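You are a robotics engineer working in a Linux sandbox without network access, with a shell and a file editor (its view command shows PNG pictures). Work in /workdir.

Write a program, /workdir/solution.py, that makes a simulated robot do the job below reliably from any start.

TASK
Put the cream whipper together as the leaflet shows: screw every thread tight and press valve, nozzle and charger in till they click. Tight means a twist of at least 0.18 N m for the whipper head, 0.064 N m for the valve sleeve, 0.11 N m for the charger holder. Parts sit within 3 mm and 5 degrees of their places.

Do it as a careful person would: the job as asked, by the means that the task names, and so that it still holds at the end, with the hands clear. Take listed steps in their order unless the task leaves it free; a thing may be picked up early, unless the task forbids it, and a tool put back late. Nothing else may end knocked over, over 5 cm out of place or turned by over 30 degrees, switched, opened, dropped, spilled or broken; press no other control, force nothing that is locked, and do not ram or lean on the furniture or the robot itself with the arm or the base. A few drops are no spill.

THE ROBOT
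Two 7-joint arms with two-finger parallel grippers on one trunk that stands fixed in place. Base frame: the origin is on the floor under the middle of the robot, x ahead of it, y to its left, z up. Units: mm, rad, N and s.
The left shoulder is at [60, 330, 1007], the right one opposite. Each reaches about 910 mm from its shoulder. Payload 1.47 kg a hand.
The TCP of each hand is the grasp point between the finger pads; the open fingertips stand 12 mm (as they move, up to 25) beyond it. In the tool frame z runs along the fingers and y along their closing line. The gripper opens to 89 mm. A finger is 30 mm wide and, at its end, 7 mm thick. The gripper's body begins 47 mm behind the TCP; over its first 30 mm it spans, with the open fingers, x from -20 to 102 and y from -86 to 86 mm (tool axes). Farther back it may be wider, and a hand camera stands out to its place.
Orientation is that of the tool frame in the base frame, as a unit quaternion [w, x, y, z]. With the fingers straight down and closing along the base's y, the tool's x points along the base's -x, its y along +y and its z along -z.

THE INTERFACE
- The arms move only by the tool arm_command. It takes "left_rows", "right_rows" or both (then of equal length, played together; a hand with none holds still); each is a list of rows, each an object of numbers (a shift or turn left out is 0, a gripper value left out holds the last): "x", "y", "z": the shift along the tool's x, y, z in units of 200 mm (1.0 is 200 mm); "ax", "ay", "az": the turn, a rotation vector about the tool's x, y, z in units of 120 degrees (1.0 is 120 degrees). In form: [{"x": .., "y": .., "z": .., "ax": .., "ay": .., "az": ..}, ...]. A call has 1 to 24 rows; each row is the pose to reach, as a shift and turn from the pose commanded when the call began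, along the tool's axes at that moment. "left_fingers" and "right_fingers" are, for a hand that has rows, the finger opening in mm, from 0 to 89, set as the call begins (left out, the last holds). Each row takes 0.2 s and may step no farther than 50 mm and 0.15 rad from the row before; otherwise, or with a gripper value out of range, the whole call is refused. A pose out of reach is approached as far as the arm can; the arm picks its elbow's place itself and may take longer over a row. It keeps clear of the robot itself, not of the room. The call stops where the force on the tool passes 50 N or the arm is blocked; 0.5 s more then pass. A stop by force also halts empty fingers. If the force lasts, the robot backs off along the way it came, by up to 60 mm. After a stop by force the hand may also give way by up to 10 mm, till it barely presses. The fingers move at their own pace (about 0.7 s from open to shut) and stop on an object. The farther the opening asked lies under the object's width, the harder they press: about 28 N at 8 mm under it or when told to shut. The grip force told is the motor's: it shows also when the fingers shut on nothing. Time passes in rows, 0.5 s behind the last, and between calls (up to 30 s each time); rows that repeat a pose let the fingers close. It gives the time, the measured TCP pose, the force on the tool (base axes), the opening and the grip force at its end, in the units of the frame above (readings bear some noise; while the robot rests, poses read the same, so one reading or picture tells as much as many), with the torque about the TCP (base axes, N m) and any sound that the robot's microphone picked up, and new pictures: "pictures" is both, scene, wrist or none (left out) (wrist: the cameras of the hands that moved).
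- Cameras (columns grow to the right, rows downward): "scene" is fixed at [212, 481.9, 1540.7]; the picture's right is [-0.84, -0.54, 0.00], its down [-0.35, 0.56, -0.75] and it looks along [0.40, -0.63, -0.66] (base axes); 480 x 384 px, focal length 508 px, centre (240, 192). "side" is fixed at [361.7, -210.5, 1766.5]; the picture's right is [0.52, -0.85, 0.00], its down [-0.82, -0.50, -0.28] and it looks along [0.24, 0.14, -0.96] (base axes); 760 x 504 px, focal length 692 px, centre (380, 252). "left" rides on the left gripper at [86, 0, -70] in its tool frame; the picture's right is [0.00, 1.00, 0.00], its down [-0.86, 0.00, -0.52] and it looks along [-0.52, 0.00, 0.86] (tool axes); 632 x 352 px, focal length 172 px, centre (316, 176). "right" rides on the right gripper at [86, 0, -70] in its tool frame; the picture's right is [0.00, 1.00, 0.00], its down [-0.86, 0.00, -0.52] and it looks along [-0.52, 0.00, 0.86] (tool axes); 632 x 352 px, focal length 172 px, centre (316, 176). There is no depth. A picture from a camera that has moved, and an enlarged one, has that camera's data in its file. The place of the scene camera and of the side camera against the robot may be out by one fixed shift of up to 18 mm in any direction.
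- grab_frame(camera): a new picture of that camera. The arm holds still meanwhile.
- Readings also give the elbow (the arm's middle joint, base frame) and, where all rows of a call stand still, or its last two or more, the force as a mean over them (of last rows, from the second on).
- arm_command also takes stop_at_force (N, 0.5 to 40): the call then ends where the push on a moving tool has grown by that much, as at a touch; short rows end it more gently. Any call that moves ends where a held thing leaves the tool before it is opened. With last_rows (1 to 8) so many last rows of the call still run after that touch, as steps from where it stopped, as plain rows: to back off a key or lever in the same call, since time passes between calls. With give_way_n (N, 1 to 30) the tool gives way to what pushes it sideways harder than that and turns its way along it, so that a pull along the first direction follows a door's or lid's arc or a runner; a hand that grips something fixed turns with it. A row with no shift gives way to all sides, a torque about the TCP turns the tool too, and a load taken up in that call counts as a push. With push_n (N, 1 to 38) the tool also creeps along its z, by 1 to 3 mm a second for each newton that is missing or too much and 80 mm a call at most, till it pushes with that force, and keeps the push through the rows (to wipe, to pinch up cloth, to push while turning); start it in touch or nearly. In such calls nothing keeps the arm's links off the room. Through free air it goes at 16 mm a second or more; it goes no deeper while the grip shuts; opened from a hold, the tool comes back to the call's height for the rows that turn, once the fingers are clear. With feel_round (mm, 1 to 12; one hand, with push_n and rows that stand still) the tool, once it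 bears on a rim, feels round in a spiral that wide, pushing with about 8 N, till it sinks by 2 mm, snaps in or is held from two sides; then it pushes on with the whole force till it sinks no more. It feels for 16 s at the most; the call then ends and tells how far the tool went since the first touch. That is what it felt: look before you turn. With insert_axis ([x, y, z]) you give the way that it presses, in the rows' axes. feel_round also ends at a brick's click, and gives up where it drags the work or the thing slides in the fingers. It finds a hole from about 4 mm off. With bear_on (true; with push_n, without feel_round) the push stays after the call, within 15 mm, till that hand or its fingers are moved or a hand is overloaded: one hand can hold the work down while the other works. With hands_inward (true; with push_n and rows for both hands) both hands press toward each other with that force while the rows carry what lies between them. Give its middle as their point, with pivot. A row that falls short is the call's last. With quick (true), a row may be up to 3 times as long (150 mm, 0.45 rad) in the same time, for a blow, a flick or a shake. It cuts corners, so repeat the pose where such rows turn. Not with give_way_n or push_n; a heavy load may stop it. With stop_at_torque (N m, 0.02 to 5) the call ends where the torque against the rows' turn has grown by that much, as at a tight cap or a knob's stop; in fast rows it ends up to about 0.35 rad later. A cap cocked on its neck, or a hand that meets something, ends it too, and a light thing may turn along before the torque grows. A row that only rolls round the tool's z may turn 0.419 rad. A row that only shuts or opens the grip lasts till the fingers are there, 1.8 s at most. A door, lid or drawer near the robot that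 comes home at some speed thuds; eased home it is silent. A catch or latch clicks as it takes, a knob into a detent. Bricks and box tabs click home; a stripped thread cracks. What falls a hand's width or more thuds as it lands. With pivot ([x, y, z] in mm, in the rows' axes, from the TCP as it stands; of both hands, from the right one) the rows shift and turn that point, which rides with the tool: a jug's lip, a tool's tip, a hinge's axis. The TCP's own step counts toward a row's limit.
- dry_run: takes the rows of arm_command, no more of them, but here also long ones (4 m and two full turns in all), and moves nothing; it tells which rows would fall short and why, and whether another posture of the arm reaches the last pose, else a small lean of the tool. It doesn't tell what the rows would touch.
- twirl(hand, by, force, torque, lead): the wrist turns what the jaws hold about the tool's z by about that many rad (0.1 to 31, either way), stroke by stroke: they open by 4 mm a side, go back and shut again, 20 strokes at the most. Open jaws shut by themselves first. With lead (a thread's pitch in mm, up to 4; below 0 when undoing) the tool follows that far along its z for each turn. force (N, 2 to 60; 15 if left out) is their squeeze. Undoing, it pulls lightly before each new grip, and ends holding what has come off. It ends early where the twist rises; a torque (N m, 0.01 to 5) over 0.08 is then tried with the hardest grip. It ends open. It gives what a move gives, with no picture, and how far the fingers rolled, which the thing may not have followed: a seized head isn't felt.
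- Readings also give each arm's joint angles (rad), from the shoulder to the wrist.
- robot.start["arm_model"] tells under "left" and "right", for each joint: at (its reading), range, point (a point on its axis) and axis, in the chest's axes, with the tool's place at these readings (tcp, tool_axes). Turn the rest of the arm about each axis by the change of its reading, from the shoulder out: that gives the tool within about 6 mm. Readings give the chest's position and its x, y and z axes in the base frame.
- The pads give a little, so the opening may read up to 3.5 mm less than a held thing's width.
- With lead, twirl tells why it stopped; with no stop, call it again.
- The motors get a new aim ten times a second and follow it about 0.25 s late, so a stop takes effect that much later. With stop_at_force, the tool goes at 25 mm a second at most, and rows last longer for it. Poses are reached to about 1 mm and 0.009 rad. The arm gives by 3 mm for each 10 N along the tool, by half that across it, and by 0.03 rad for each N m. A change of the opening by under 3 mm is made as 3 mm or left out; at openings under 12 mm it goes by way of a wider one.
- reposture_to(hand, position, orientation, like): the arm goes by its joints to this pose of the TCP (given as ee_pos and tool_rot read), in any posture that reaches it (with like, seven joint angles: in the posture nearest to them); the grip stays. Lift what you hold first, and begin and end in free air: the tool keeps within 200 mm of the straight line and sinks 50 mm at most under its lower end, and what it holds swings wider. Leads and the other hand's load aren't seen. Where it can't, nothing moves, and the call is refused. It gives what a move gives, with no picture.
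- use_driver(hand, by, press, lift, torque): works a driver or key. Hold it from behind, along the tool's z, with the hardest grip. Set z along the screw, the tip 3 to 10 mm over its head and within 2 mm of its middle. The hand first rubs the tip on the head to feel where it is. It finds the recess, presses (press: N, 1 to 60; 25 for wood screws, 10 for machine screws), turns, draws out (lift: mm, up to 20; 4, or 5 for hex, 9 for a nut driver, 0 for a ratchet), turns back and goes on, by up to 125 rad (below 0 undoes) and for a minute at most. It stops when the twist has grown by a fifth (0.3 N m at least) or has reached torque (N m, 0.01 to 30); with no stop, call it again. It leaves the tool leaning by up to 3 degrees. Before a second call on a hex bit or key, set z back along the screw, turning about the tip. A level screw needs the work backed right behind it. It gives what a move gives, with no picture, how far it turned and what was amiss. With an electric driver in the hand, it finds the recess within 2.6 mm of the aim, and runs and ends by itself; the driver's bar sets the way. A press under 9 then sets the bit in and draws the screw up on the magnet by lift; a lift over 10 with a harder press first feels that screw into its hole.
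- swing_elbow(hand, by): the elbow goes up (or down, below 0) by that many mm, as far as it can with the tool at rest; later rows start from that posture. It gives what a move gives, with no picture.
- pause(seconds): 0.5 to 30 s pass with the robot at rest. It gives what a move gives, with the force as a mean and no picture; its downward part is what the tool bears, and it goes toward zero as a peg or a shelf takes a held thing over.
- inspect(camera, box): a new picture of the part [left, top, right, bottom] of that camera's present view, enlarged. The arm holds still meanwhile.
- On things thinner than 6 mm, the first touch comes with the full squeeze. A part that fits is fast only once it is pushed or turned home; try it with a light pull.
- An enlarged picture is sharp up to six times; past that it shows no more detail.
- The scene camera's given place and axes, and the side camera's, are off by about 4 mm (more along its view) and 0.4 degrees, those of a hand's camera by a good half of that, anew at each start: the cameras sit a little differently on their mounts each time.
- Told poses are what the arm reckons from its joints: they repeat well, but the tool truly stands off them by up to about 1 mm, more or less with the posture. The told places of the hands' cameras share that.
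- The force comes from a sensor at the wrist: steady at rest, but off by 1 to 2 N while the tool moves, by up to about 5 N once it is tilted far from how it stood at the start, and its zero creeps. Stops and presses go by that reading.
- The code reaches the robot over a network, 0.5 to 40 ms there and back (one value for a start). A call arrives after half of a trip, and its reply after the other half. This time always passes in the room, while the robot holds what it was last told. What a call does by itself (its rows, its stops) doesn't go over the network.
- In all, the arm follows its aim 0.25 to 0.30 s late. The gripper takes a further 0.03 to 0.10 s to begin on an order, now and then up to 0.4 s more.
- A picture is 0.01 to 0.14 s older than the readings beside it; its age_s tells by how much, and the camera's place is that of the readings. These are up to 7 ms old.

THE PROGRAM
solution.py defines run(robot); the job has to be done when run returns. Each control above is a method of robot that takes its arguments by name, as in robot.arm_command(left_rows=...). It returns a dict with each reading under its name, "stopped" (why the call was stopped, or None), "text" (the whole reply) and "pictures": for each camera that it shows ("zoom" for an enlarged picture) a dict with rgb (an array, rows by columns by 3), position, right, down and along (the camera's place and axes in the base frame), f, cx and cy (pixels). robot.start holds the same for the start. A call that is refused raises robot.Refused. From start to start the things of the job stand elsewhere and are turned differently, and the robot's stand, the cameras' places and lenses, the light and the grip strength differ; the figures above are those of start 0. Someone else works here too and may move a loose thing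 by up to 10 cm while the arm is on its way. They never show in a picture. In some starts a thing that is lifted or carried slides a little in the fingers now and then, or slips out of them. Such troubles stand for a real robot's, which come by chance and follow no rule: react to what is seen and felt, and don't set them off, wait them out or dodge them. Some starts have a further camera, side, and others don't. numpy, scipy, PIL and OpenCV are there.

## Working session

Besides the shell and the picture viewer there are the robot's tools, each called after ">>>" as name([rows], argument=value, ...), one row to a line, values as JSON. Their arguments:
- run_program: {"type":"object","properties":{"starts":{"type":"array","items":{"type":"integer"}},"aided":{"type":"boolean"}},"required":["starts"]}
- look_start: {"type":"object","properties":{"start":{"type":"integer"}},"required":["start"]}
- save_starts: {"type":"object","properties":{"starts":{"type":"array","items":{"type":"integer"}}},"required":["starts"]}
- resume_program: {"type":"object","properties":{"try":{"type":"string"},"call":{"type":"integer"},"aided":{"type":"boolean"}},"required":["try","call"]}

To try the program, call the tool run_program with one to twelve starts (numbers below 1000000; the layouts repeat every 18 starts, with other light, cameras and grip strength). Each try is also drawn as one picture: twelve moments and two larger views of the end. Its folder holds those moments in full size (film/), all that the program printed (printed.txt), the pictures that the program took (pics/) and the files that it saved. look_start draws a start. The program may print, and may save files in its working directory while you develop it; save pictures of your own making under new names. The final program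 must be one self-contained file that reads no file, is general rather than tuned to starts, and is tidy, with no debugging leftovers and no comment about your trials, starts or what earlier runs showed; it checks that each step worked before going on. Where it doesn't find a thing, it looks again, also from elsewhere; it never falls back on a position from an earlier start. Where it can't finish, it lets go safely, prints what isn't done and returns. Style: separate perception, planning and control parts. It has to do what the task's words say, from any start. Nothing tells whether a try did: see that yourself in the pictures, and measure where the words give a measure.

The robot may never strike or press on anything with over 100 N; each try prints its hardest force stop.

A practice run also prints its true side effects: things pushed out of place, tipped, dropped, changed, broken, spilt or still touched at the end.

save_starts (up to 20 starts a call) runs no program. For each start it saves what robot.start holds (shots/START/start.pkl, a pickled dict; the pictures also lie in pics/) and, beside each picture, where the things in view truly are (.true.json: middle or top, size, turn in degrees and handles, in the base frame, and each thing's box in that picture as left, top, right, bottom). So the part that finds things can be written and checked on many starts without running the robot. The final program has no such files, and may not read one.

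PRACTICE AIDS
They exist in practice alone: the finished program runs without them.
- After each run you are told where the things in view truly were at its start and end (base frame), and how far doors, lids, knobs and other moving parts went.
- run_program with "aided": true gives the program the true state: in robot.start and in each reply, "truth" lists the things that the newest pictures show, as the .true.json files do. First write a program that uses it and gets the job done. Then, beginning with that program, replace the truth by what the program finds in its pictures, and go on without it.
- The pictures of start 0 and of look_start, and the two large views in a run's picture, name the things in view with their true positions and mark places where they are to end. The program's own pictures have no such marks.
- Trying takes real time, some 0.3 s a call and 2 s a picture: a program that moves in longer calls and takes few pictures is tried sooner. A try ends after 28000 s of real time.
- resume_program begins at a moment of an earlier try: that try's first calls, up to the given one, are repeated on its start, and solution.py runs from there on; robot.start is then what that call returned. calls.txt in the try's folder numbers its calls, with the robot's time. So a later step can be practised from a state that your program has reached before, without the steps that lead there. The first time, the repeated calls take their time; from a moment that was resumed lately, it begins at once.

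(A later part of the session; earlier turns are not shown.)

```bash
cd /workdir; cat src/h_cell.py
```

```text
from g_arm import *
# ---8<---
# ============================================================================ control: the two arms and what they know

PARKS = {'left': Pose([330.0, 330.0, 1120.0], tool_axes(0.0, 0.2)),
         'right': Pose([330.0, -400.0, 1120.0], tool_axes(0.0, 0.2))}
LOOKOUTS = {'left': [Pose([440.0, 130.0, 1155.0], tool_axes(0.0, 0.45)), Pose([480.0, 30.0, 1130.0], tool_axes(0.0, 0.7))],
            'right': [Pose([x, y, z], tool_axes(bearing, lean)) for x, y, z, bearing, lean in
                      ((455, -180, 1155, 0.0, 0.55), (455, 120, 1155, 0.0, 0.55),
                       (580, -400, 1155, 0.6, 0.4), (580, -30, 1130, 0.0, 0.15))]}


class Cell:
    """The two arms and what is known of the table before them."""

    def __init__(self, robot):
        readings = dict(robot.start)
        self.left, self.right = Arm(robot, 'left', readings), Arm(robot, 'right', readings)
        self.room = self.board = self.site = None
        self.poses = {}
        self.fitted = [BOTTLE]
        self.steadying = False
        self.calibrated, self.examined, self.fast = set(), set(), set()
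        self.failed_grasps = {part: [] for part in PARTS}
        self.used_places = {part: [] for part in PARTS}
        self.corrections = dict.fromkeys(PARTS, 0)

    def other(self, arm):
        return self.left if arm is self.right else self.right

    def note(self, part, pose):
        """Record where a part is; what is fitted to the bottle goes with it."""
        self.poses[part] = pose
        if part is BOTTLE:
            self.poses.update({member: pose * SEATS[member].place for member in self.fitted})

    def seat(self, part):
        return self.poses[BOTTLE] * SEATS[part].place

    def loose(self):
        return [part for part in PARTS if part not in self.fitted]

    def things(self, *without):
        return [(part, pose) for part, pose in self.poses.items() if part not in without]

    def obstacles(self, *without):
        return [(BOARD, self.board)] + self.things(*without)

    def planner(self, arm, *without):
        """A planner among the known things and the other arm, which is taken as parked unless it steadies the bottle."""
        other = self.other(arm)
        park = PARKS[other.side]
        body = other.body() if self.steadying else arm_body(other.kinematics, other.kinematics.inverse(park), park, 89.0)
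        return Planner(arm.kinematics, self.room, self.obstacles(*without) + body)

    def travel(self, arm, goal):
        """Take a hand to a pose by a free way, with the other arm out of it."""
        if not self.steadying and goal is not PARKS[arm.side]:
            self.park(self.other(arm))
        legs = self.planner(arm).route(arm.aim, arm.joints, goal, arm.opening, arm.load)
        if legs is None:
            raise Setback('there is no free way for the hand')
        poses = []
        for leg in legs:
            poses += Planner.leg(*leg, 25.0 if arm.load else 45.0)
            poses.append(poses[-1])
        arm.expect_free(arm.play(poses[:-1]))
        if np.linalg.norm(arm.pose.p - goal.p) > 6.0 or np.linalg.norm(turn_vector(arm.pose.R.T @ goal.R)) > 0.08:
            raise Setback('the hand fell short of its goal')
        if not arm.load:
            self.straighten(arm)

    def straighten(self, arm):
        """Rows let the posture drift: bring the elbow back over the arm, if the hand has room to sway meanwhile."""
        if abs(arm.joints[2]) > 0.8:
            arm.call('swing_elbow', hand=arm.side, by=300.0)
        joints = arm.kinematics.inverse(arm.aim)
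        if joints is not None and np.abs(joints - arm.joints).max() > 0.3:
            sway = [arm.kinematics.forward(arm.joints + share * (joints - arm.joints)) for share in (0.25, 0.5, 0.75)]
            if self.planner(arm).gap(sway, arm.opening).min() > 14.0:
                with contextlib.suppress(Setback):
                    arm.reposture(arm.aim)

    def park(self, arm):
        park = PARKS[arm.side]
        if np.linalg.norm(arm.aim.p - park.p) > 10.0:
            if self.room:
                self.travel(arm, park)
            arm.reposture(park)

    def unsteady(self):
        """Take the left hand off the bottle and park it, once the right hand is out of its way."""
        if self.steadying:
            with contextlib.suppress(Setback):
                self.park(self.right)
            self.left.grip(85.0)
            for pose in hold_path(self.site.hold)[-2::-1]:
                if pose.p[2] > self.left.aim.p[2]:
                    self.left.go(pose)
            self.left.reposture(PARKS['left'])
            self.steadying = False


# ============================================================================ control: looking

SURE, PLAUSIBLE = 0.55, 0.33


def calibrate(cell, arm):
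    for pose in LOOKOUTS[arm.side]:
        if arm not in cell.calibrated:
            look_out(cell, arm, pose)
            if arm.calibrate():
                cell.calibrated.add(arm)
    if arm not in cell.calibrated:
        raise Setback(f'the {arm.side} camera does not show its fingers')


def look_out(cell, arm, pose):
    if cell.room:
        cell.travel(arm, pose)
    else:
        cell.park(cell.other(arm))
    arm.reposture(pose)


def survey(cell):
    """Look over the whole table, from more and more sides, until every part is found."""
    cell.unsteady()
    calibrate(cell, cell.right)
    views, missing = [], [part for part in (BOTTLE, HEAD, SEAL, HOLDER, CHARGER, SLEEVE, NOZZLE, VALVE) if part not in cell.poses]
    for pose in LOOKOUTS['right']:
        look_out(cell, cell.right, pose)
        views.append(cell.right.panorama())
        if len(views) < 2:
            continue
        if cell.room is None:
            cell.room, cell.board = find_room(views)
        centre = np.array([cell.room.front + 150.0, cell.room.left - 400.0])
        for part in missing:
            if part not in cell.poses:
                found = locate(part, views, centre, np.array([190.0, 450.0]), cell.room.may_hold, cell.things())
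                if found and found[0].support > (PLAUSIBLE if pose is not LOOKOUTS['right'][-1] else 0.2):
                    cell.note(part, found[0].pose)
        if len(cell.poses) == len(PARTS):
            return
    raise Setback('not found: ' + ', '.join(part.name for part in PARTS if part not in cell.poses))


def find_room(views):
    front, left = find_table(views)
    scale, leaflet = find_back_row(views, front, left)
    board = find_board(views, np.array([front + 140.0, left - 330.0]), np.array([80.0, 260.0]))
    return Room(front, left, scale, leaflet), board


def viewpoints(cell, arm, part, distances):
    """Poses that show a part from two sides, and a lying holder from one end too; the nearest first."""
    planner, target = cell.planner(arm), cell.poses[part](part.middle)
    outward = unit((target - arm.kinematics.shoulder) * [1, 1, 0])
    poses = [planner.viewpoint(target, part.span, side * np.cross(UP, outward), distances) for side in (-0.6, 0.6)]
    along = cell.poses[part].z @ outward
    if part is HOLDER and abs(along) > 0.6 and all(poses):
        poses.append(planner.viewpoint(target, part.span, -0.6 * np.sign(along) * cell.poses[part].z, distances))
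    return sorted(filter(None, poses), key=lambda pose: np.linalg.norm(pose.p - arm.aim.p))


def best_eye(cell, part):
    """The arm whose camera gets the better view of a part."""
    for distances in ((200.0, 245.0, 300.0), (370.0, 450.0)):
        for arm in [cell.right] if cell.steadying else [cell.right, cell.left]:
            if len(viewpoints(cell, arm, part, distances)) >= 2:
                return arm
    return cell.right


def blockers_of(cell, part):
    """The things that may hide a part."""
    middle = cell.poses[part](part.middle)
    near = [(other, pose) for other, pose in cell.things(part)
            if np.linalg.norm(pose(other.middle) - middle) < other.span + part.span + 0.6 * other.length]
    return near + (cell.left.body()[:1] if cell.steadying else [])


def examine(cell, part, arm=None):
    """Look at a part closely from two sides, and farther afield if it isn't there; gives the close views."""
    arm = arm or best_eye(cell, part)
    calibrate(cell, arm)
    wide = False
    for _ in range(4):
        before, views = cell.poses[part](part.middle), []
        for pose in viewpoints(cell, arm, part, (300.0, 370.0, 450.0) if wide else (200.0, 245.0, 300.0, 370.0, 450.0)):
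            cell.travel(arm, pose)
            views.append(arm.look(before, 560.0 if wide else max(250.0, 3.2 * part.length)))
        sighting = recognise(cell, part, views, 140.0 if wide else 60.0) if views else None
        if sighting:
            cell.note(part, sighting.pose)
            if not wide and np.linalg.norm(sighting.pose(part.middle) - before) < 35.0:
                refit_surroundings(cell, part, views)
                cell.examined.add(part)
                return views
        elif wide:
            break
        wide = sighting is None
    del cell.poses[part]
    cell.examined.discard(part)
    raise Setback(f'the {part.name} is not where it was')


def recognise(cell, part, views, reach):
    """The best sighting of a part near where it was, or None."""
    pose, blockers = cell.poses[part], blockers_of(cell, part)
    mounted = part in SLENDER and pose.p[2] > TABLE + BOTTLE.length
    found = refine(part, [pose] if mounted else variants(part, pose), views, blockers)
    if found[0].support < SURE or (on_end(part, found[0].pose) and not mounted):
        found += locate(part, views, pose(part.middle), np.array([reach, reach]), cell.room.may_hold, cell.things(part))
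    best = max(found, key=lambda sighting: sighting.support)
    return Sighting(seated(cell, part, best.pose, views, blockers), best.support) if best.support > PLAUSIBLE else None


def seated(cell, part, pose, views, blockers):
    """A sighted pose, corrected by the knowledge that the part rests on the table or the board."""
    ground = [(cell.room.table, Pose([0, 0, 0])), (BOARD, cell.board)]
    for _ in range(2):
        gap = float(clearance(pose(part.skin), 0.0, ground))
        if abs(gap) > 3.0:
            break
        pose = levelled(part, pose)
        pose = pose.shifted(-clearance(pose(part.skin), 0.0, ground) * UP)
        pose = fit(part, pose, views, (2.0, 1.5), spread((3.0, 3.0, 0.01), (1e-3, 1e-3, 0.1)), blockers)
    return pose


def confirm(cell, arm, part, views):
    """A last look at a part from where the hand is, which adds to earlier views unless the part has moved."""
    pose, blockers = cell.poses[part], blockers_of(cell, part)
    view = arm.look(pose(part.middle), max(160.0, 2.8 * part.length))
    pose = fit(part, pose, views + [view], (3.0, 2.0, 1.0), spread(3.0, 1e-4 if part is BOTTLE else 0.1), blockers)
    if support(part, pose, [view], blockers) < 0.22:
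        raise Setback(f'the {part.name} has moved')
    cell.note(part, seated(cell, part, pose, views + [view], blockers))


def refit_surroundings(cell, part, views):
    """Bring the board, the scale and a part's neighbours up to date from close views of it."""
    middle = cell.poses[part](part.middle)
    if BOARD.distance(cell.board.local(middle)) < 60.0:
        cell.board = fit_level(BOARD, cell.board, views, (4.0, 2.0, 1.5), cell.things())
    if SCALE.distance(cell.room.scale.local(middle)) < 60.0:
        cell.room.scale = fit_level(SCALE, cell.room.scale, views, (4.0, 2.0, 1.5), cell.things())
    for other, pose in cell.things(part, *cell.fitted):
        if other.distance(pose.local(middle)) < part.span + 25.0:
            blockers = blockers_of(cell, other)
            sighting = refine(other, [pose], views, blockers)[0]
            if sighting.support > SURE:
                cell.note(other, seated(cell, other, sighting.pose, views, blockers))


def sight_whipper(cell, views, blockers=(), yaw_slack=0.15):
    """Bring the whipper's place and turn up to date; gives how well the views bear it out."""
    members = [(part, SEATS[part].place) for part in cell.fitted]
    body, blockers = Assembly(members), list(blockers) + (cell.left.body()[:1] if cell.steadying else [])
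    slack = spread((4.0, 4.0, 0.05), (1e-3, 1e-3, yaw_slack if HEAD in cell.fitted else 1e-4))
    pose = fit(body, cell.poses[BOTTLE], views, (5.0, 3.0, 1.5), slack, blockers)
    quality = support(body, pose, views, blockers)
    if quality > 0.2:
        cell.note(BOTTLE, pose)
    return quality


def sight_load(arm):
    """See how the load sits in the fingers now."""
    part, held = arm.load.part, arm.load.held
    view = arm.look(arm.pose(held(part.middle)), max(110.0, 2.6 * part.length))
    sighting = find_in_hand(part, held, view)
    if sighting.support < 0.2:
        raise Setback(f'the {part.name} does not show in the hand')
    arm.load = arm.load._replace(held=sighting.pose)
```

```bash
cd /workdir; cat src/j_job.py
```

```text
from i_handle import *
# ---8<---
# ============================================================================ control: fitting

# tight is the twist asked for, tips the fingertips' height on the part, lift what frees them between strokes.
Thread = namedtuple('Thread', 'pitch tight tips lift')
THREADS = {HEAD: Thread(3.0, 0.18, 8.0, 12.0), SLEEVE: Thread(1.5, 0.064, 16.0, 0.0), HOLDER: Thread(2.0, 0.11, 66.5, 0.0)}
THREAD_TURNS = 3.0


def put_on(cell):
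    """Set the right hand's load on its seat, and press it in if it is one that clicks."""
    arm, part = cell.right, cell.right.load.part
    for _ in range(3):
        cell.travel(arm, lookout(part, plan_fitting(cell)))
        view = arm.look(cell.seat(part).p, 200.0)
        sight_whipper(cell, [view], [(part, arm.pose * arm.load.held)], yaw_slack=0.002)
        sight_load(arm)
        tool = plan_fitting(cell)
        above = tool.shifted((SEATS[part].entry + 7.0) * UP)
        arm.go(above, 12.0)
        if lower(cell, tool):
            let_go(cell, arm, arm.load.width + 12.0)
            cell.note(part, Pose(cell.seat(part).p + slack_of(part) * UP, cell.poses[part].R))
            return
        arm.go(Pose(np.r_[arm.aim.p[:2], above.p[2] + 9.0], arm.aim.R), 5.0)
    raise Setback(f'the {part.name} did not go onto its seat')


def plan_fitting(cell):
    tool = cell.planner(cell.right).fitting_pose(cell.right.load, cell.poses[BOTTLE])
    if tool is None:
        raise Setback(f'the {cell.right.load.part.name} cannot be fitted as it is held')
    return tool


def slack_of(part):
    """How far above its seat a part rests before it is screwed down."""
    return THREAD_TURNS * THREADS[part].pitch if part in THREADS else 0.0


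def lower(cell, tool):
    """Bring the load down by feel, toward the tool's pose for its seat; tells whether it went in."""
    arm, part = cell.right, cell.right.load.part
    entry, heard = SEATS[part].entry, len(arm.sounds)

    def height():
        return arm.pose.p[2] - tool.p[2]

    def push(force, **options):
        arm.follow([arm.aim], push_n=force, insert_axis=(-UP @ arm.aim.R).tolist(), **options)

    arm.touch(tool.shifted((slack_of(part) - 2.0) * UP), 3.0, 1.5)
    if part is SEAL:
        return height() < entry - 1.0
    if part in THREADS:
        if height() > slack_of(part) + 2.5:
            push(6.0, feel_round=3.0)
            arm.touch(Pose(np.r_[arm.aim.p[:2], tool.p[2] + slack_of(part) - 2.0], arm.aim.R), 3.0, 1.5)
        return height() < slack_of(part) + 3.0
    if 'snap' not in arm.sounds[heard:]:
        push(13.0, feel_round=3.0)
    if 'snap' in arm.sounds[heard:]:
        cell.fast.add(part)
    return part in cell.fast or height() < entry - 4.0


def straddling(cell, direction, tolerance, wish):
    """The right hand's bearing with the fingers to both sides of a direction and the wrist wound back about as wished."""
    radial = azimuth(cell.poses[BOTTLE].p - cell.right.kinematics.shoulder)
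    bearings = radial + np.linspace(-2.6, 2.6, 105)
    return min(bearings[np.abs(np.sin(bearings - direction)) <= tolerance], key=lambda b: abs(b - radial - wish))


def free_opening(part):
    """The opening at which the fingers can go round a part on the whipper."""
    return 89.0 if part is HEAD else 2 * part.radius + 12.0


def hover(cell, part, bearing, opening=None):
    """Bring the right hand, pointing down, over a part that stands on its seat."""
    cell.right.spread(free_opening(part) if opening is None else opening)
    cell.travel(cell.right, Pose(cell.poses[part](part.length * UP) + 52.0 * UP, tool_axes(bearing)))


def press(cell, part):
    """Push a part that stands on its seat home from above, with the fingertips."""
    arm, pose, opening = cell.right, cell.poses[part], 30.0 if part is SEAL else 0.0
    hover(cell, part, straddling(cell, azimuth(pose.z) + np.pi / 2, 0.1 if part is SEAL else 1.0, 0.0), opening)
    home, heard = Pose(cell.seat(part).p + (part.length + finger_tip(opening)) * UP, arm.aim.R), len(arm.sounds)
    arm.touch(Pose(np.r_[arm.aim.p[:2], home.p[2] - 2.0], home.R), 3.0, 2.0)
    inward = (home.p - arm.aim.p) * [1, 1, 0] * (part is SEAL)
    arm.follow([arm.aim.shifted(share * inward) for share in ramp(np.arange(12), 3, 9)], push_n=6.0 if part is SEAL else 18.0)
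    if 'snap' in arm.sounds[heard:] or arm.pose.p[2] < home.p[2] + 0.5:
        cell.fast.add(part)
    arm.go(arm.aim.shifted(30.0 * UP), 10.0)


def rolled(tool, angle, pitch=0.0):
    return tool * Pose([0, 0, pitch * angle / (2 * np.pi)], rot_z(angle))


def roll(cell, angle, step):
    arm = cell.right
    angles = np.linspace(0.0, angle, int(abs(angle) / step) + 2)[1:]
    arm.expect_free(arm.play([rolled(arm.aim, so_far) for so_far in angles]))


@contextlib.contextmanager
def holding(cell, part, tips, bearing, lift):
    """Grip a part on the whipper from above, with the fingertips at some height over its seat; then let go and rise."""
    arm, width = cell.right, 2 * GRIP_ZONES[part].radius
    roll(cell, cell.planner(arm).stance(arm.aim, arm.joints)[6] - bearing, 0.4)
    if arm.touch(Pose(cell.seat(part).p + (tips + finger_tip(width)) * UP, tool_axes(bearing)), 5.0, 4.0) > 2.0:
        raise Setback(f'the fingers met something on their way round the {part.name}')
    try:
        arm.grip(width - 10.0)
        if abs(arm.opening - width) > 3.5:
            raise Setback(f'the fingers did not close on the {part.name}')
        yield
    finally:
        arm.grip(free_opening(part))
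    arm.go(arm.aim.shifted(lift * UP))


def screw(cell, part):
    """Turn a part down its thread from above, stroke by stroke, until it is tight."""
    arm, thread, pose = cell.right, THREADS[part], cell.poses[part]
    slack, turned = np.clip(pose.p[2] - cell.seat(part).p[2], 0.0, slack_of(part)), 0.0

    def wound_back():
        return straddling(cell, azimuth(pose.R[:, 1]) - turned, 0.5 if part is HEAD else 1.0, 2.6)

    hover(cell, part, wound_back())
    zero = arm.twist()
    while turned < 2 * np.pi * (THREAD_TURNS + 1.5):
        height = max(slack - thread.pitch * turned / (2 * np.pi), 0.75 * thread.pitch)
        with holding(cell, part, height + thread.tips, wound_back(), thread.lift):
            start = arm.joints[6]
            seated = run_down(arm, thread)
            tight = seated and part is not HOLDER and tighten(arm, thread, zero)
            turned += max(arm.joints[6] - start, 0.3)
        if seated and part is HOLDER:
            # The nozzle leaves room for a deep grip only while the fingers stand to both sides of it.
            with holding(cell, part, 52.0, straddling(cell, azimuth(cell.seat(part).R[:, 0]) + 0.3, 0.05, 0.5), 17.0):
                tight = tighten(arm, thread, zero)
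        cell.note(part, Pose(pose.p - min(slack, thread.pitch * turned / (2 * np.pi)) * UP, rot_z(-turned) @ pose.R))
        if tight:
            cell.fast.add(part)
            arm.go(arm.aim.shifted(35.0 * UP))
            return
    raise Setback(f'the {part.name} did not come tight')


def run_down(arm, thread):
    """Turn as far as the wrist goes; tells whether the twist rose on the way."""
    angles = np.arange(0.2, min(2.1 - arm.joints[6], 4.85), 0.2)
    reply = arm.follow([rolled(arm.aim, angle, thread.pitch) for angle in angles],
                       stop_at_torque=float(np.clip(0.8 * thread.tight, 0.08, 0.12)))
    if reply['stopped'] and 'torque' not in reply['stopped']:
        arm.expect_free(reply)
    return bool(reply['stopped'])


def tighten(arm, thread, zero):
    """Turn on in small steps, measuring the twist; tells whether it is well over what is asked."""
    twists = [0.0]
    while len(twists) < 12 and max(twists) < 1.4 * thread.tight + 0.04:
        arm.follow([rolled(arm.aim, 0.06)])
        twists.append(arm.twist() - zero)
    return max(twists) > 1.15 * thread.tight + 0.02


def swivel(cell, angle):
    """Turn the whole whipper clockwise by its head, in the loosened left hand."""
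    pose = cell.poses[HEAD]
    bearing = straddling(cell, azimuth(pose.R[:, 1]), 0.2, angle / 2)
    hover(cell, HEAD, bearing)
    with holding(cell, HEAD, THREADS[HEAD].tips + 2.0, bearing, 45.0):
        try:
            cell.left.grip(70.0)
            roll(cell, angle, 0.1)
        finally:
            cell.left.grip(45.0)
    cell.note(HEAD, Pose(pose.p, rot_z(-angle) @ pose.R))


def square(cell, part):
    """Set a leaning part upright by pinching it."""
    bearing = straddling(cell, azimuth(cell.poses[part].z) + np.pi / 2, 0.1, 0.0)
    hover(cell, part, bearing)
    with holding(cell, part, 3.0, bearing, 55.0):
        cell.right.call('pause', seconds=0.5)


# ============================================================================ the job

def is_home(cell, part):
    rise = (cell.poses[part](part.middle) - cell.seat(part)(part.middle))[2]
    return rise < 2.0 if part is SEAL else rise < 3.0 and part in cell.fast


def fit_next(cell):
    """One step toward having the leaflet's next part fitted, while the left hand steadies the bottle."""
    part, arm = cell.loose()[0], cell.right
    views = examine(cell, part, arm)
    if np.linalg.norm(cell.poses[part].p - cell.seat(part).p) < 30.0:
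        sight_whipper(cell, views, [(part, cell.poses[part])])
    if is_on_whipper(cell, part):
        fasten(cell, part)
        return
    cell.fast.discard(part)
    plan, stuck = next_relay(cell, [part], [arm])
    if plan:
        relay(cell, plan)
    elif stuck:
        cell.unsteady()
    else:
        pick(cell, arm, part, fitting_grasp(cell, part), views)
        put_on(cell)


def fasten(cell, part):
    """One step toward having a part, just seen on its seat, fast and straight."""
    pose, may_correct = cell.poses[part], cell.corrections[part] < 2
    askew = wrap(azimuth(pose.R[:, 0]) - WHIPPER_YAW)
    if not is_home(cell, part):
        (screw if part in THREADS else press)(cell, part)
    elif part is HEAD and abs(askew) > np.radians(28.0) and may_correct:
        cell.corrections[part] += 1
        swivel(cell, askew)
    elif part is NOZZLE and angle_between(pose.z, UP) > np.radians(3.2) and may_correct:
        cell.corrections[part] += 1
        square(cell, part)
    else:
        cell.fitted.append(part)
        yaw = azimuth(cell.poses[part if part is HEAD else BOTTLE].R[:, 0])
        cell.note(BOTTLE, Pose(cell.poses[BOTTLE].p, rot_z(yaw)))
        print(f'The {part.name} is fitted.')


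def get_clear(cell, arm):
    """Draw a hand away from whatever it is close to."""
    planner = cell.planner(arm)
    if planner.gap([arm.aim], arm.opening, arm.load)[0] < 9.0:
        ways = [[arm.aim.shifted(share * 50.0 * unit(way)) for share in (0.1, 0.3, 0.6, 1.0)]
                for way in (-arm.aim.z, UP, UP - arm.aim.z)]
        arm.go(max(ways, key=lambda way: np.minimum(planner.gap(way, arm.opening, arm.load), 9.0).sum())[-1], 8.0)


def recover(cell):
    """After a setback: end with empty hands in free air, and a guess at where a lost part has gone."""
    for arm in ([cell.right] if cell.steadying else [cell.right, cell.left]) if cell.room else []:
        if arm.load and not arm.has_hold():
            part, pose = arm.load.part, arm.pose * arm.load.held
            arm.load = None
            cell.note(part, pose.shifted((TABLE - pose(part.skin)[:, 2].min()) * UP))
            if part is not BOTTLE and np.linalg.norm((pose.p - cell.seat(part).p)[:2]) < 6.0:
                cell.note(part, Pose(cell.seat(part).p + slack_of(part) * UP, pose.R))
            cell.examined.discard(part)
        get_clear(cell, arm)
        if not arm.load and abs(arm.joints[2]) > 1.0:
            arm.move(Pose(np.r_[arm.aim.p[:2], 1120.0], arm.aim.R))
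            arm.reposture(PARKS[arm.side])
        if arm.load:
            part, pose = arm.load.part, arm.pose * arm.load.held
            rest = Pose(cell.site.place, pose.R) if part is BOTTLE else staging_place(cell, arm, arm.load, pose.p)
            if rest is None:
                raise Setback(f'there is no place to lay the {part.name} down')
            put_down(cell, arm, rest)
            cell.examined.discard(part)


def advance(cell):
    if len(cell.poses) < len(PARTS):
        survey(cell)
    elif cell.steadying:
        fit_next(cell)
    else:
        lay_out(cell)


def finish(cell):
    """Leave the work with the hands empty and clear."""
    for step in (lambda: recover(cell), cell.unsteady, lambda: cell.park(cell.right), lambda: cell.park(cell.left)):
        try:
            step()
        except Setback as reason:
            print(f'While drawing back: {reason}.')


def run(robot):
    cell, setbacks, shaken = Cell(robot), 0, False
    for _ in range(150):
        if not cell.loose() or setbacks > 20:
            break
        try:
            if shaken:
                recover(cell)
            shaken = False
            advance(cell)
        except Setback as reason:
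            print(f'Setback: {reason}.')
            setbacks, shaken = setbacks + 1, True
    finish(cell)
    undone = ', '.join(part.name for part in cell.loose())
    print(f'Not fitted: {undone}.' if undone else 'The whipper is together.')
```

```bash
cd /workdir; cat src/i_handle.py src/g_arm.py
```

```text
from h_cell import *
# ---8<---
# ============================================================================ planning: laying the parts out

Relay = namedtuple('Relay', 'part arm grasp rest')
FAIR_COST = 1.8


def is_on_whipper(cell, part):
    """Whether a part stands on its seat, fast or not."""
    held = cell.seat(part).inverse() * cell.poses[part]
    off_centre, upright = (10.0, 0.8) if part is SEAL else (5.5, 0.94)
    return (PARTS.index(part) == len(cell.fitted) and np.hypot(*held.p[:2]) < off_centre and held.z[2] > upright
            and -7.0 < held.p[2] < max(SEATS[part].entry - 2.0, 9.0))


def crowds_site(cell, part):
    return clearance(cell.poses[part](part.skin), 0.0, crowding(cell.site)) < 8.0


def fitting_planner(cell, part, *without):
    """The right arm's planner, and the whipper's pose, for the time when a part's turn has come."""
    whipper = cell.poses[BOTTLE] if cell.steadying or HEAD in cell.fitted else Pose(cell.site.place, rot_z(WHIPPER_YAW))
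    if HEAD not in cell.fitted:
        whipper = Pose(whipper.p, rot_z(WHIPPER_YAW))
    built = [(earlier, whipper * SEATS[earlier].place) for earlier in PARTS[:PARTS.index(part)]]
    left = cell.left.body() if cell.steadying else cell.site.body
    obstacles = cell.obstacles(part, *cell.fitted, *without) + built + left
    return Planner(cell.right.kinematics, cell.room, obstacles), whipper


def fitting_grasp(cell, part):
    """The best grasp by which the right hand can take a part and fit it when its turn has come, or None."""
    planner, whipper = fitting_planner(cell, part, *PARTS[:PARTS.index(part)])
    pose = cell.poses[part]
    grasps = itertools.islice(planner.grasps(part, pose, True, cell.failed_grasps[part]), 8)
    return next((grasp for grasp in grasps if planner.fitting_pose(load_of(part, pose, grasp), whipper)), None)


def staging_place(cell, arm, load, near):
    """Where an arm can lay its load for the right hand to take; failing that, where the right hand can fetch it."""
    part, planner = load.part, cell.planner(arm, load.part)
    obstacles = cell.obstacles(part) + crowding(cell.site)
    for taker in (fitting_planner(cell, part)[0], cell.planner(cell.right, part)):
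        for rest in resting_places(part, near, cell.room, cell.board, obstacles):
            fresh = all(np.linalg.norm(rest(part.middle) - place) > 15.0 for place in cell.used_places[part])
            if fresh and planner.release(load, rest) and taker.takes_easily(part, rest):
                return rest
    return None


def plan_relay(cell, part, arms):
    """The best way to lay a part somewhere handier, or None."""
    pose, plans = cell.poses[part], []
    for arm in arms:
        grasps = cell.planner(arm, part).grasps(part, pose, False, cell.failed_grasps[part])
        for grasp in itertools.islice(grasps, 3):
            rest = staging_place(cell, arm, load_of(part, pose, grasp), pose(part.middle))
            if rest:
                plans.append(Relay(part, arm, grasp, rest))
                break
        if plans and plans[0].grasp.cost < 1.0:
            break
    return min(plans, key=lambda plan: plan.grasp.cost, default=None)


def hindering(cell, part, arms):
    """The few neighbours without which a part could be got at."""
    pose = cell.poses[part]
    gaps = {other: clearance(pose(part.skin), 0.0, [(other, cell.poses[other])])
            for other in cell.loose() if other is not part and not is_on_whipper(cell, other)}
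    near = sorted((other for other in gaps if gaps[other] < 24.0), key=gaps.get)
    for count, arm in itertools.product(range(1, len(near) + 1), arms):
        if next(cell.planner(arm, part, *near[:count]).grasps(part, pose, False), None):
            return near[:count][::-1]
    return []


def next_relay(cell, parts, arms):
    """The relay that is due so that the parts can be fitted, if any, and the parts that can't be got at."""
    stuck = []
    for part in parts:
        grasp = None if crowds_site(cell, part) and not cell.steadying else fitting_grasp(cell, part)
        if grasp is None or grasp.cost > FAIR_COST:
            plan = plan_relay(cell, part, arms)
            if plan and (grasp is None or plan.grasp.cost + 1.0 < grasp.cost):
                return plan, []
            stuck += [part] if grasp is None else []
    plans = (plan_relay(cell, other, arms) for part in stuck for other in hindering(cell, part, arms))
    return next(filter(None, plans), None), stuck


# ============================================================================ control: picking and placing

def squeeze(part, width):
    """The opening to ask for to hold a part: the soft seal has to be squashed."""
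    return 26.0 if part is SEAL else max(width - 10.0, 0.0)


def pick(cell, arm, part, grasp, views):
    """Take a part, after a last look from just before it, and lift it a little."""
    arm.spread(grasp.opening)
    cell.travel(arm, grasp.tool * Pose([0, 0, -APPROACH]))
    before = cell.poses[part]
    confirm(cell, arm, part, views)
    pose, anchor = cell.poses[part], GRIP_ZONES[part].height * UP
    swing = rot_z(turn_vector(pose.R @ before.R.T)[2])
    tool = grasp.tool.turned(swing, before(anchor)).shifted((pose(anchor) - before(anchor)) * [1, 1, 0])
    cell.failed_grasps[part].append(tool)
    arm.go(tool * Pose([0, 0, 8.0 - APPROACH]))
    if arm.touch(tool, 5.0, 3.0) > 2.0:
        raise Setback(f'the fingers met something on their way to the {part.name}')
    arm.grip(squeeze(part, grasp.width))
    if not arm.has_hold() or arm.opening > grasp.width + 3.5:
        arm.grip(grasp.opening)
        raise Setback(f'the fingers did not close on the {part.name}')
    cell.failed_grasps[part].pop()
    arm.load = load_of(part, cell.poses.pop(part), grasp._replace(tool=arm.pose))
    arm.go(arm.aim.shifted(lift_of(part) * UP), 8.0)


def let_go(cell, arm, opening):
    """Open the fingers and draw the hand back."""
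    part, pose = arm.load.part, arm.pose * arm.load.held
    arm.load = None
    cell.note(part, pose)
    arm.grip(opening)
    arm.go(arm.aim * Pose([0, 0, -APPROACH]), 12.0)


def put_down(cell, arm, rest):
    part = arm.load.part
    release = cell.planner(arm).release(arm.load, rest)
    if release is None:
        raise Setback(f'the {part.name} cannot be laid down there')
    cell.travel(arm, release.tool.shifted(lift_of(part) * UP))
    arm.touch(release.tool, 3.0, 2.0)
    let_go(cell, arm, release.opening)
    cell.note(part, rest)


def relay(cell, plan):
    part, arm = plan.part, plan.arm
    views = examine(cell, part, arm)
    plan = plan_relay(cell, part, [arm])
    if plan:
        pick(cell, arm, part, plan.grasp, views)
        put_down(cell, arm, plan.rest)
        cell.used_places[part].append(plan.rest(part.middle))
        cell.examined.discard(part)


def move_bottle(cell):
    arm, views = cell.right, examine(cell, BOTTLE, cell.right)
    grasp = next(cell.planner(arm, BOTTLE).grasps(BOTTLE, cell.poses[BOTTLE], False, cell.failed_grasps[BOTTLE]), None)
    if grasp is None:
        raise Setback('the bottle cannot be grasped')
    pick(cell, arm, BOTTLE, grasp, views)
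    put_down(cell, arm, Pose(cell.site.place, (arm.pose * arm.load.held).R))


def steady_bottle(cell):
    """Close the left hand round the bottle, while the right hand's camera watches that it stays where it is."""
    left, right = cell.left, cell.right
    sight_whipper(cell, examine(cell, BOTTLE, right))
    place = cell.poses[BOTTLE].p
    site = site_at(place, Planner(left.kinematics, cell.room, cell.obstacles(*cell.fitted)))
    watch = site and Planner(right.kinematics, cell.room, cell.obstacles() + site.body).viewpoint(
        place + 90.0 * UP, 70.0, heading(-np.pi / 2), (260.0, 320.0, 400.0))
    if not watch:
        cell.site = None
        raise Setback('the left hand cannot get at the bottle')
    cell.travel(right, watch)
    left.spread(85.0)
    path = hold_path(site.hold)
    left.reposture(path[0])
    cell.site, cell.steadying = site, True
    try:
        left.go(path[1])
        left.go(path[2])
        view = right.look(place + 70.0 * UP, 400.0)
        if sight_whipper(cell, [view]) < 0.2 or np.linalg.norm(cell.poses[BOTTLE].p - place) > 3.0:
            raise Setback('the bottle has moved')
        if left.touch(site.hold, 3.0, 4.0) > 4.0:
            raise Setback('the left hand met something on its way to the bottle')
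        left.grip(45.0)
        if abs(left.opening - 2 * BOTTLE.radius) > 4.0:
            raise Setback('the left hand did not close on the bottle')
    except Setback:
        cell.unsteady()
        raise


def lay_out(cell):
    """One step toward having the bottle at its site in the left hand, and every part where the right hand gets it."""
    unseen = [part for part in cell.loose() if part not in cell.examined]
    if unseen:
        examine(cell, min(unseen, key=lambda part: cell.poses[part].p[1]))
        return
    lying = [part for part in cell.loose() if not is_on_whipper(cell, part)]
    if cell.site is None:
        left = Planner(cell.left.kinematics, cell.room, [(BOARD, cell.board)])
        cell.site = choose_site(left, [(part, cell.poses[part]) for part in lying])
    placed = len(cell.fitted) > 1 or np.linalg.norm(cell.poses[BOTTLE].p - cell.site.place) < 12.0
    plan, stuck = next_relay(cell, [part for part in lying if placed or crowds_site(cell, part)], [cell.right, cell.left])
    if plan:
        relay(cell, plan)
    elif not placed:
        move_bottle(cell)
    elif lying and lying[0] in stuck:
        cell.examined.discard(lying[0])
        raise Setback(f'the {lying[0].name} cannot be grasped')
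    else:
        steady_bottle(cell)
from f_plan import *
# ---8<---
# ============================================================================ control: one arm

class Setback(Exception):
    """A step went wrong in a way that a fresh look and another try may mend."""


class Arm:
    """Moves one arm to absolute poses and takes pictures with its hand camera."""

    def __init__(self, robot, side, readings):
        self.robot, self.side, self.readings = robot, side, readings
        chest = Pose(readings['chest position'], np.array(readings['chest axes']).T)
        self.kinematics = Kinematics(readings['arm_model'][side], chest)
        self.mount, self.wood = CAMERA_MOUNT, None
        self.aim, self.load, self.sounds = self.pose, None, []

    def reading(self, name):
        return np.array(self.readings[f'{self.side}_{name}'], float)

    @property
    def pose(self):
        return Pose(self.reading('ee_pos'), Rotation.from_quat(np.roll(self.reading('tool_rot'), -1)).as_matrix())

    @property
    def opening(self):
        return float(self.reading('grip_width'))

    @property
    def joints(self):
        return self.reading('joint angles')

    def has_hold(self):
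        return self.reading('grip_force') > 1.0 and self.opening > 5.0

    def body(self):
        return arm_body(self.kinematics, self.joints, self.pose, self.opening)

    def call(self, name, **arguments):
        try:
            reply = getattr(self.robot, name)(**arguments)
        except self.robot.Refused as reason:
            raise Setback(f'{name} was refused: {reason}') from None
        self.readings.update(reply)
        self.sounds += re.findall('[a-z]+', str(reply.get('heard') or ''))
        return reply

    # ------------------------------------------------------------------------ moving

    def follow(self, poses, fingers=None, **options):
        """Play poses as the rows of one call."""
        start, rows = self.aim, []
        for pose in poses:
            step = start.inverse() * pose
            values = np.r_[step.p / 200.0, turn_vector(step.R) / np.radians(120.0)]
            rows.append(dict(zip(('x', 'y', 'z', 'ax', 'ay', 'az'), values.tolist())))
        options[f'{self.side}_rows'] = rows
        if fingers is not None:
            options[f'{self.side}_fingers'] = float(np.clip(fingers, 0.0, 89.0))
        reply = self.call('arm_command', **options)
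        self.aim = poses[-1]
        strayed = np.linalg.norm(self.aim.p - self.pose.p) > 1.8 + 0.4 * np.linalg.norm(self.reading('force'))
        if "on the row's line" in str(reply['stopped']):
            way = unit(self.aim.p - start.p)
            self.aim = Pose(start.p + (self.pose.p - start.p) @ way * way, self.aim.R)
        elif reply['stopped'] or 'push_n' in options or strayed:
            self.aim = self.pose
        elif len(poses) > 2:
            self.aim = self.aim.shifted(0.25 * (self.pose.p - self.aim.p))
        return reply

    def play(self, poses, fingers=None, **options):
        """Play any number of poses, until a stop; a load that has only slid in the fingers is carried on."""
        alarms = 0
        while True:
            batch = poses[:24]
            reply, done = self.follow(batch, fingers, **options), len(batch)
            if 'left the tool' in str(reply['stopped']) and (self.has_hold() or not self.load) and alarms < 5:
                gaps = [np.linalg.norm(pose.p - self.aim.p) + 150.0 * np.linalg.norm(pose.R - self.aim.R) for pose in batch]
                done, alarms = int(np.argmin(gaps)), alarms + 1
            elif reply['stopped'] or done == len(poses):
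                return reply
            poses = poses[done:]

    def move(self, goal, step=25.0, fingers=None, **options):
        """Go straight to a pose."""
        start, twist = self.aim, turn_vector(goal.R @ self.aim.R.T)
        count = int(np.ceil(max(np.linalg.norm(goal.p - start.p) / step, np.linalg.norm(twist) / 0.14, 1.0)))
        shares = np.arange(1, count + 1) / count
        return self.play([Pose(start.p + k * (goal.p - start.p), turn(k * twist) @ start.R) for k in shares],
                         fingers, **options)

    def go(self, goal, step=25.0, fingers=None):
        """Go straight to a pose through free air."""
        self.expect_free(self.move(goal, step, fingers))

    def expect_free(self, reply):
        if reply['stopped']:
            raise Setback(reply['stopped'].split(';')[0])

    def touch(self, goal, force=4.0, step=2.0):
        """Creep toward a pose until something is felt; gives the distance that is left."""
        reply = self.move(goal, step, stop_at_force=force)
        if reply['stopped'] and 'as much as was asked' not in reply['stopped']:
            self.expect_free(reply)
        return float(np.linalg.norm(goal.p - self.aim.p))

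    def reposture(self, goal):
        """Go to a pose by the joints, ending with the elbow up."""
        joints = self.kinematics.inverse(goal)
        if joints is None:
            raise Setback('a pose is out of reach')
        reply = self.call('reposture_to', hand=self.side, position=goal.p.tolist(), like=joints.tolist(),
                          orientation=np.roll(Rotation.from_matrix(goal.R).as_quat(), 1).tolist())
        self.aim = self.pose if reply['stopped'] else goal
        self.expect_free(reply)

    def grip(self, opening):
        return self.follow([self.aim], opening)

    def spread(self, opening):
        """Set the empty fingers; small changes go by way of a wider opening."""
        if 0.6 < abs(self.opening - opening) < 3.5:
            self.grip(opening + 7.0 if opening < 80.0 else opening - 7.0)
        if abs(self.opening - opening) > 0.6:
            self.grip(opening)

    def twist(self):
        """The torque that resists a clockwise turn about the vertical, as a mean of several readings."""
        return float(np.mean([self.call('pause', seconds=0.5)[f'{self.side}_ft_torque'][2] for _ in range(3)]))

    # ------------------------------------------------------------------------ looking

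    def picture(self, box):
        return self.call('inspect', camera=self.side, box=[float(edge) for edge in box])['pictures']['zoom']

    def view(self, picture):
        return View(picture, self.pose.p, self.opening, self.mount, self.wood)

    def look(self, point, field=260.0):
        """An enlarged picture centred on a point, about field mm wide there."""
        q = (self.pose * self.mount).local(point)
        half = FRAME_SIZE / np.clip(FRAME_SIZE[0] * np.linalg.norm(q) / (FOCAL_LENGTH * field), 1.0, 6.0) / 2
        centre = np.clip(FRAME_SIZE / 2 + FOCAL_LENGTH * q[:2] / max(q[2], 1.0), half, FRAME_SIZE - half)
        return self.view(self.picture(np.r_[centre - half, centre + half]))

    def panorama(self):
        """The upper middle of the camera's view, joined from nine enlarged pictures."""
        size = FRAME_SIZE / 4.4
        corners = [np.array([FRAME_SIZE[0] / 2 + (i - 1.5) * size[0], j * size[1]]) for j in range(3) for i in range(3)]
        whole = self.picture(np.r_[0, 0, FRAME_SIZE])
        return self.view(stitch(whole, [self.picture(np.r_[corner, corner + size]) for corner in corners]))

    def calibrate(self):
        """Learn the camera's colour cast from the table ahead and its place from the open fingers."""
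        self.spread(89.0)
        self.mount, self.wood = CAMERA_MOUNT, None
        self.wood = self.view(self.picture(np.r_[0, 0, FRAME_SIZE])).wood
        views = [self.look(self.pose([0.0, side * 44.5, 5.0]), 112.0) for side in (1, -1)]
        self.mount, share = calibrate_mount(views)
        return share > 0.6
```

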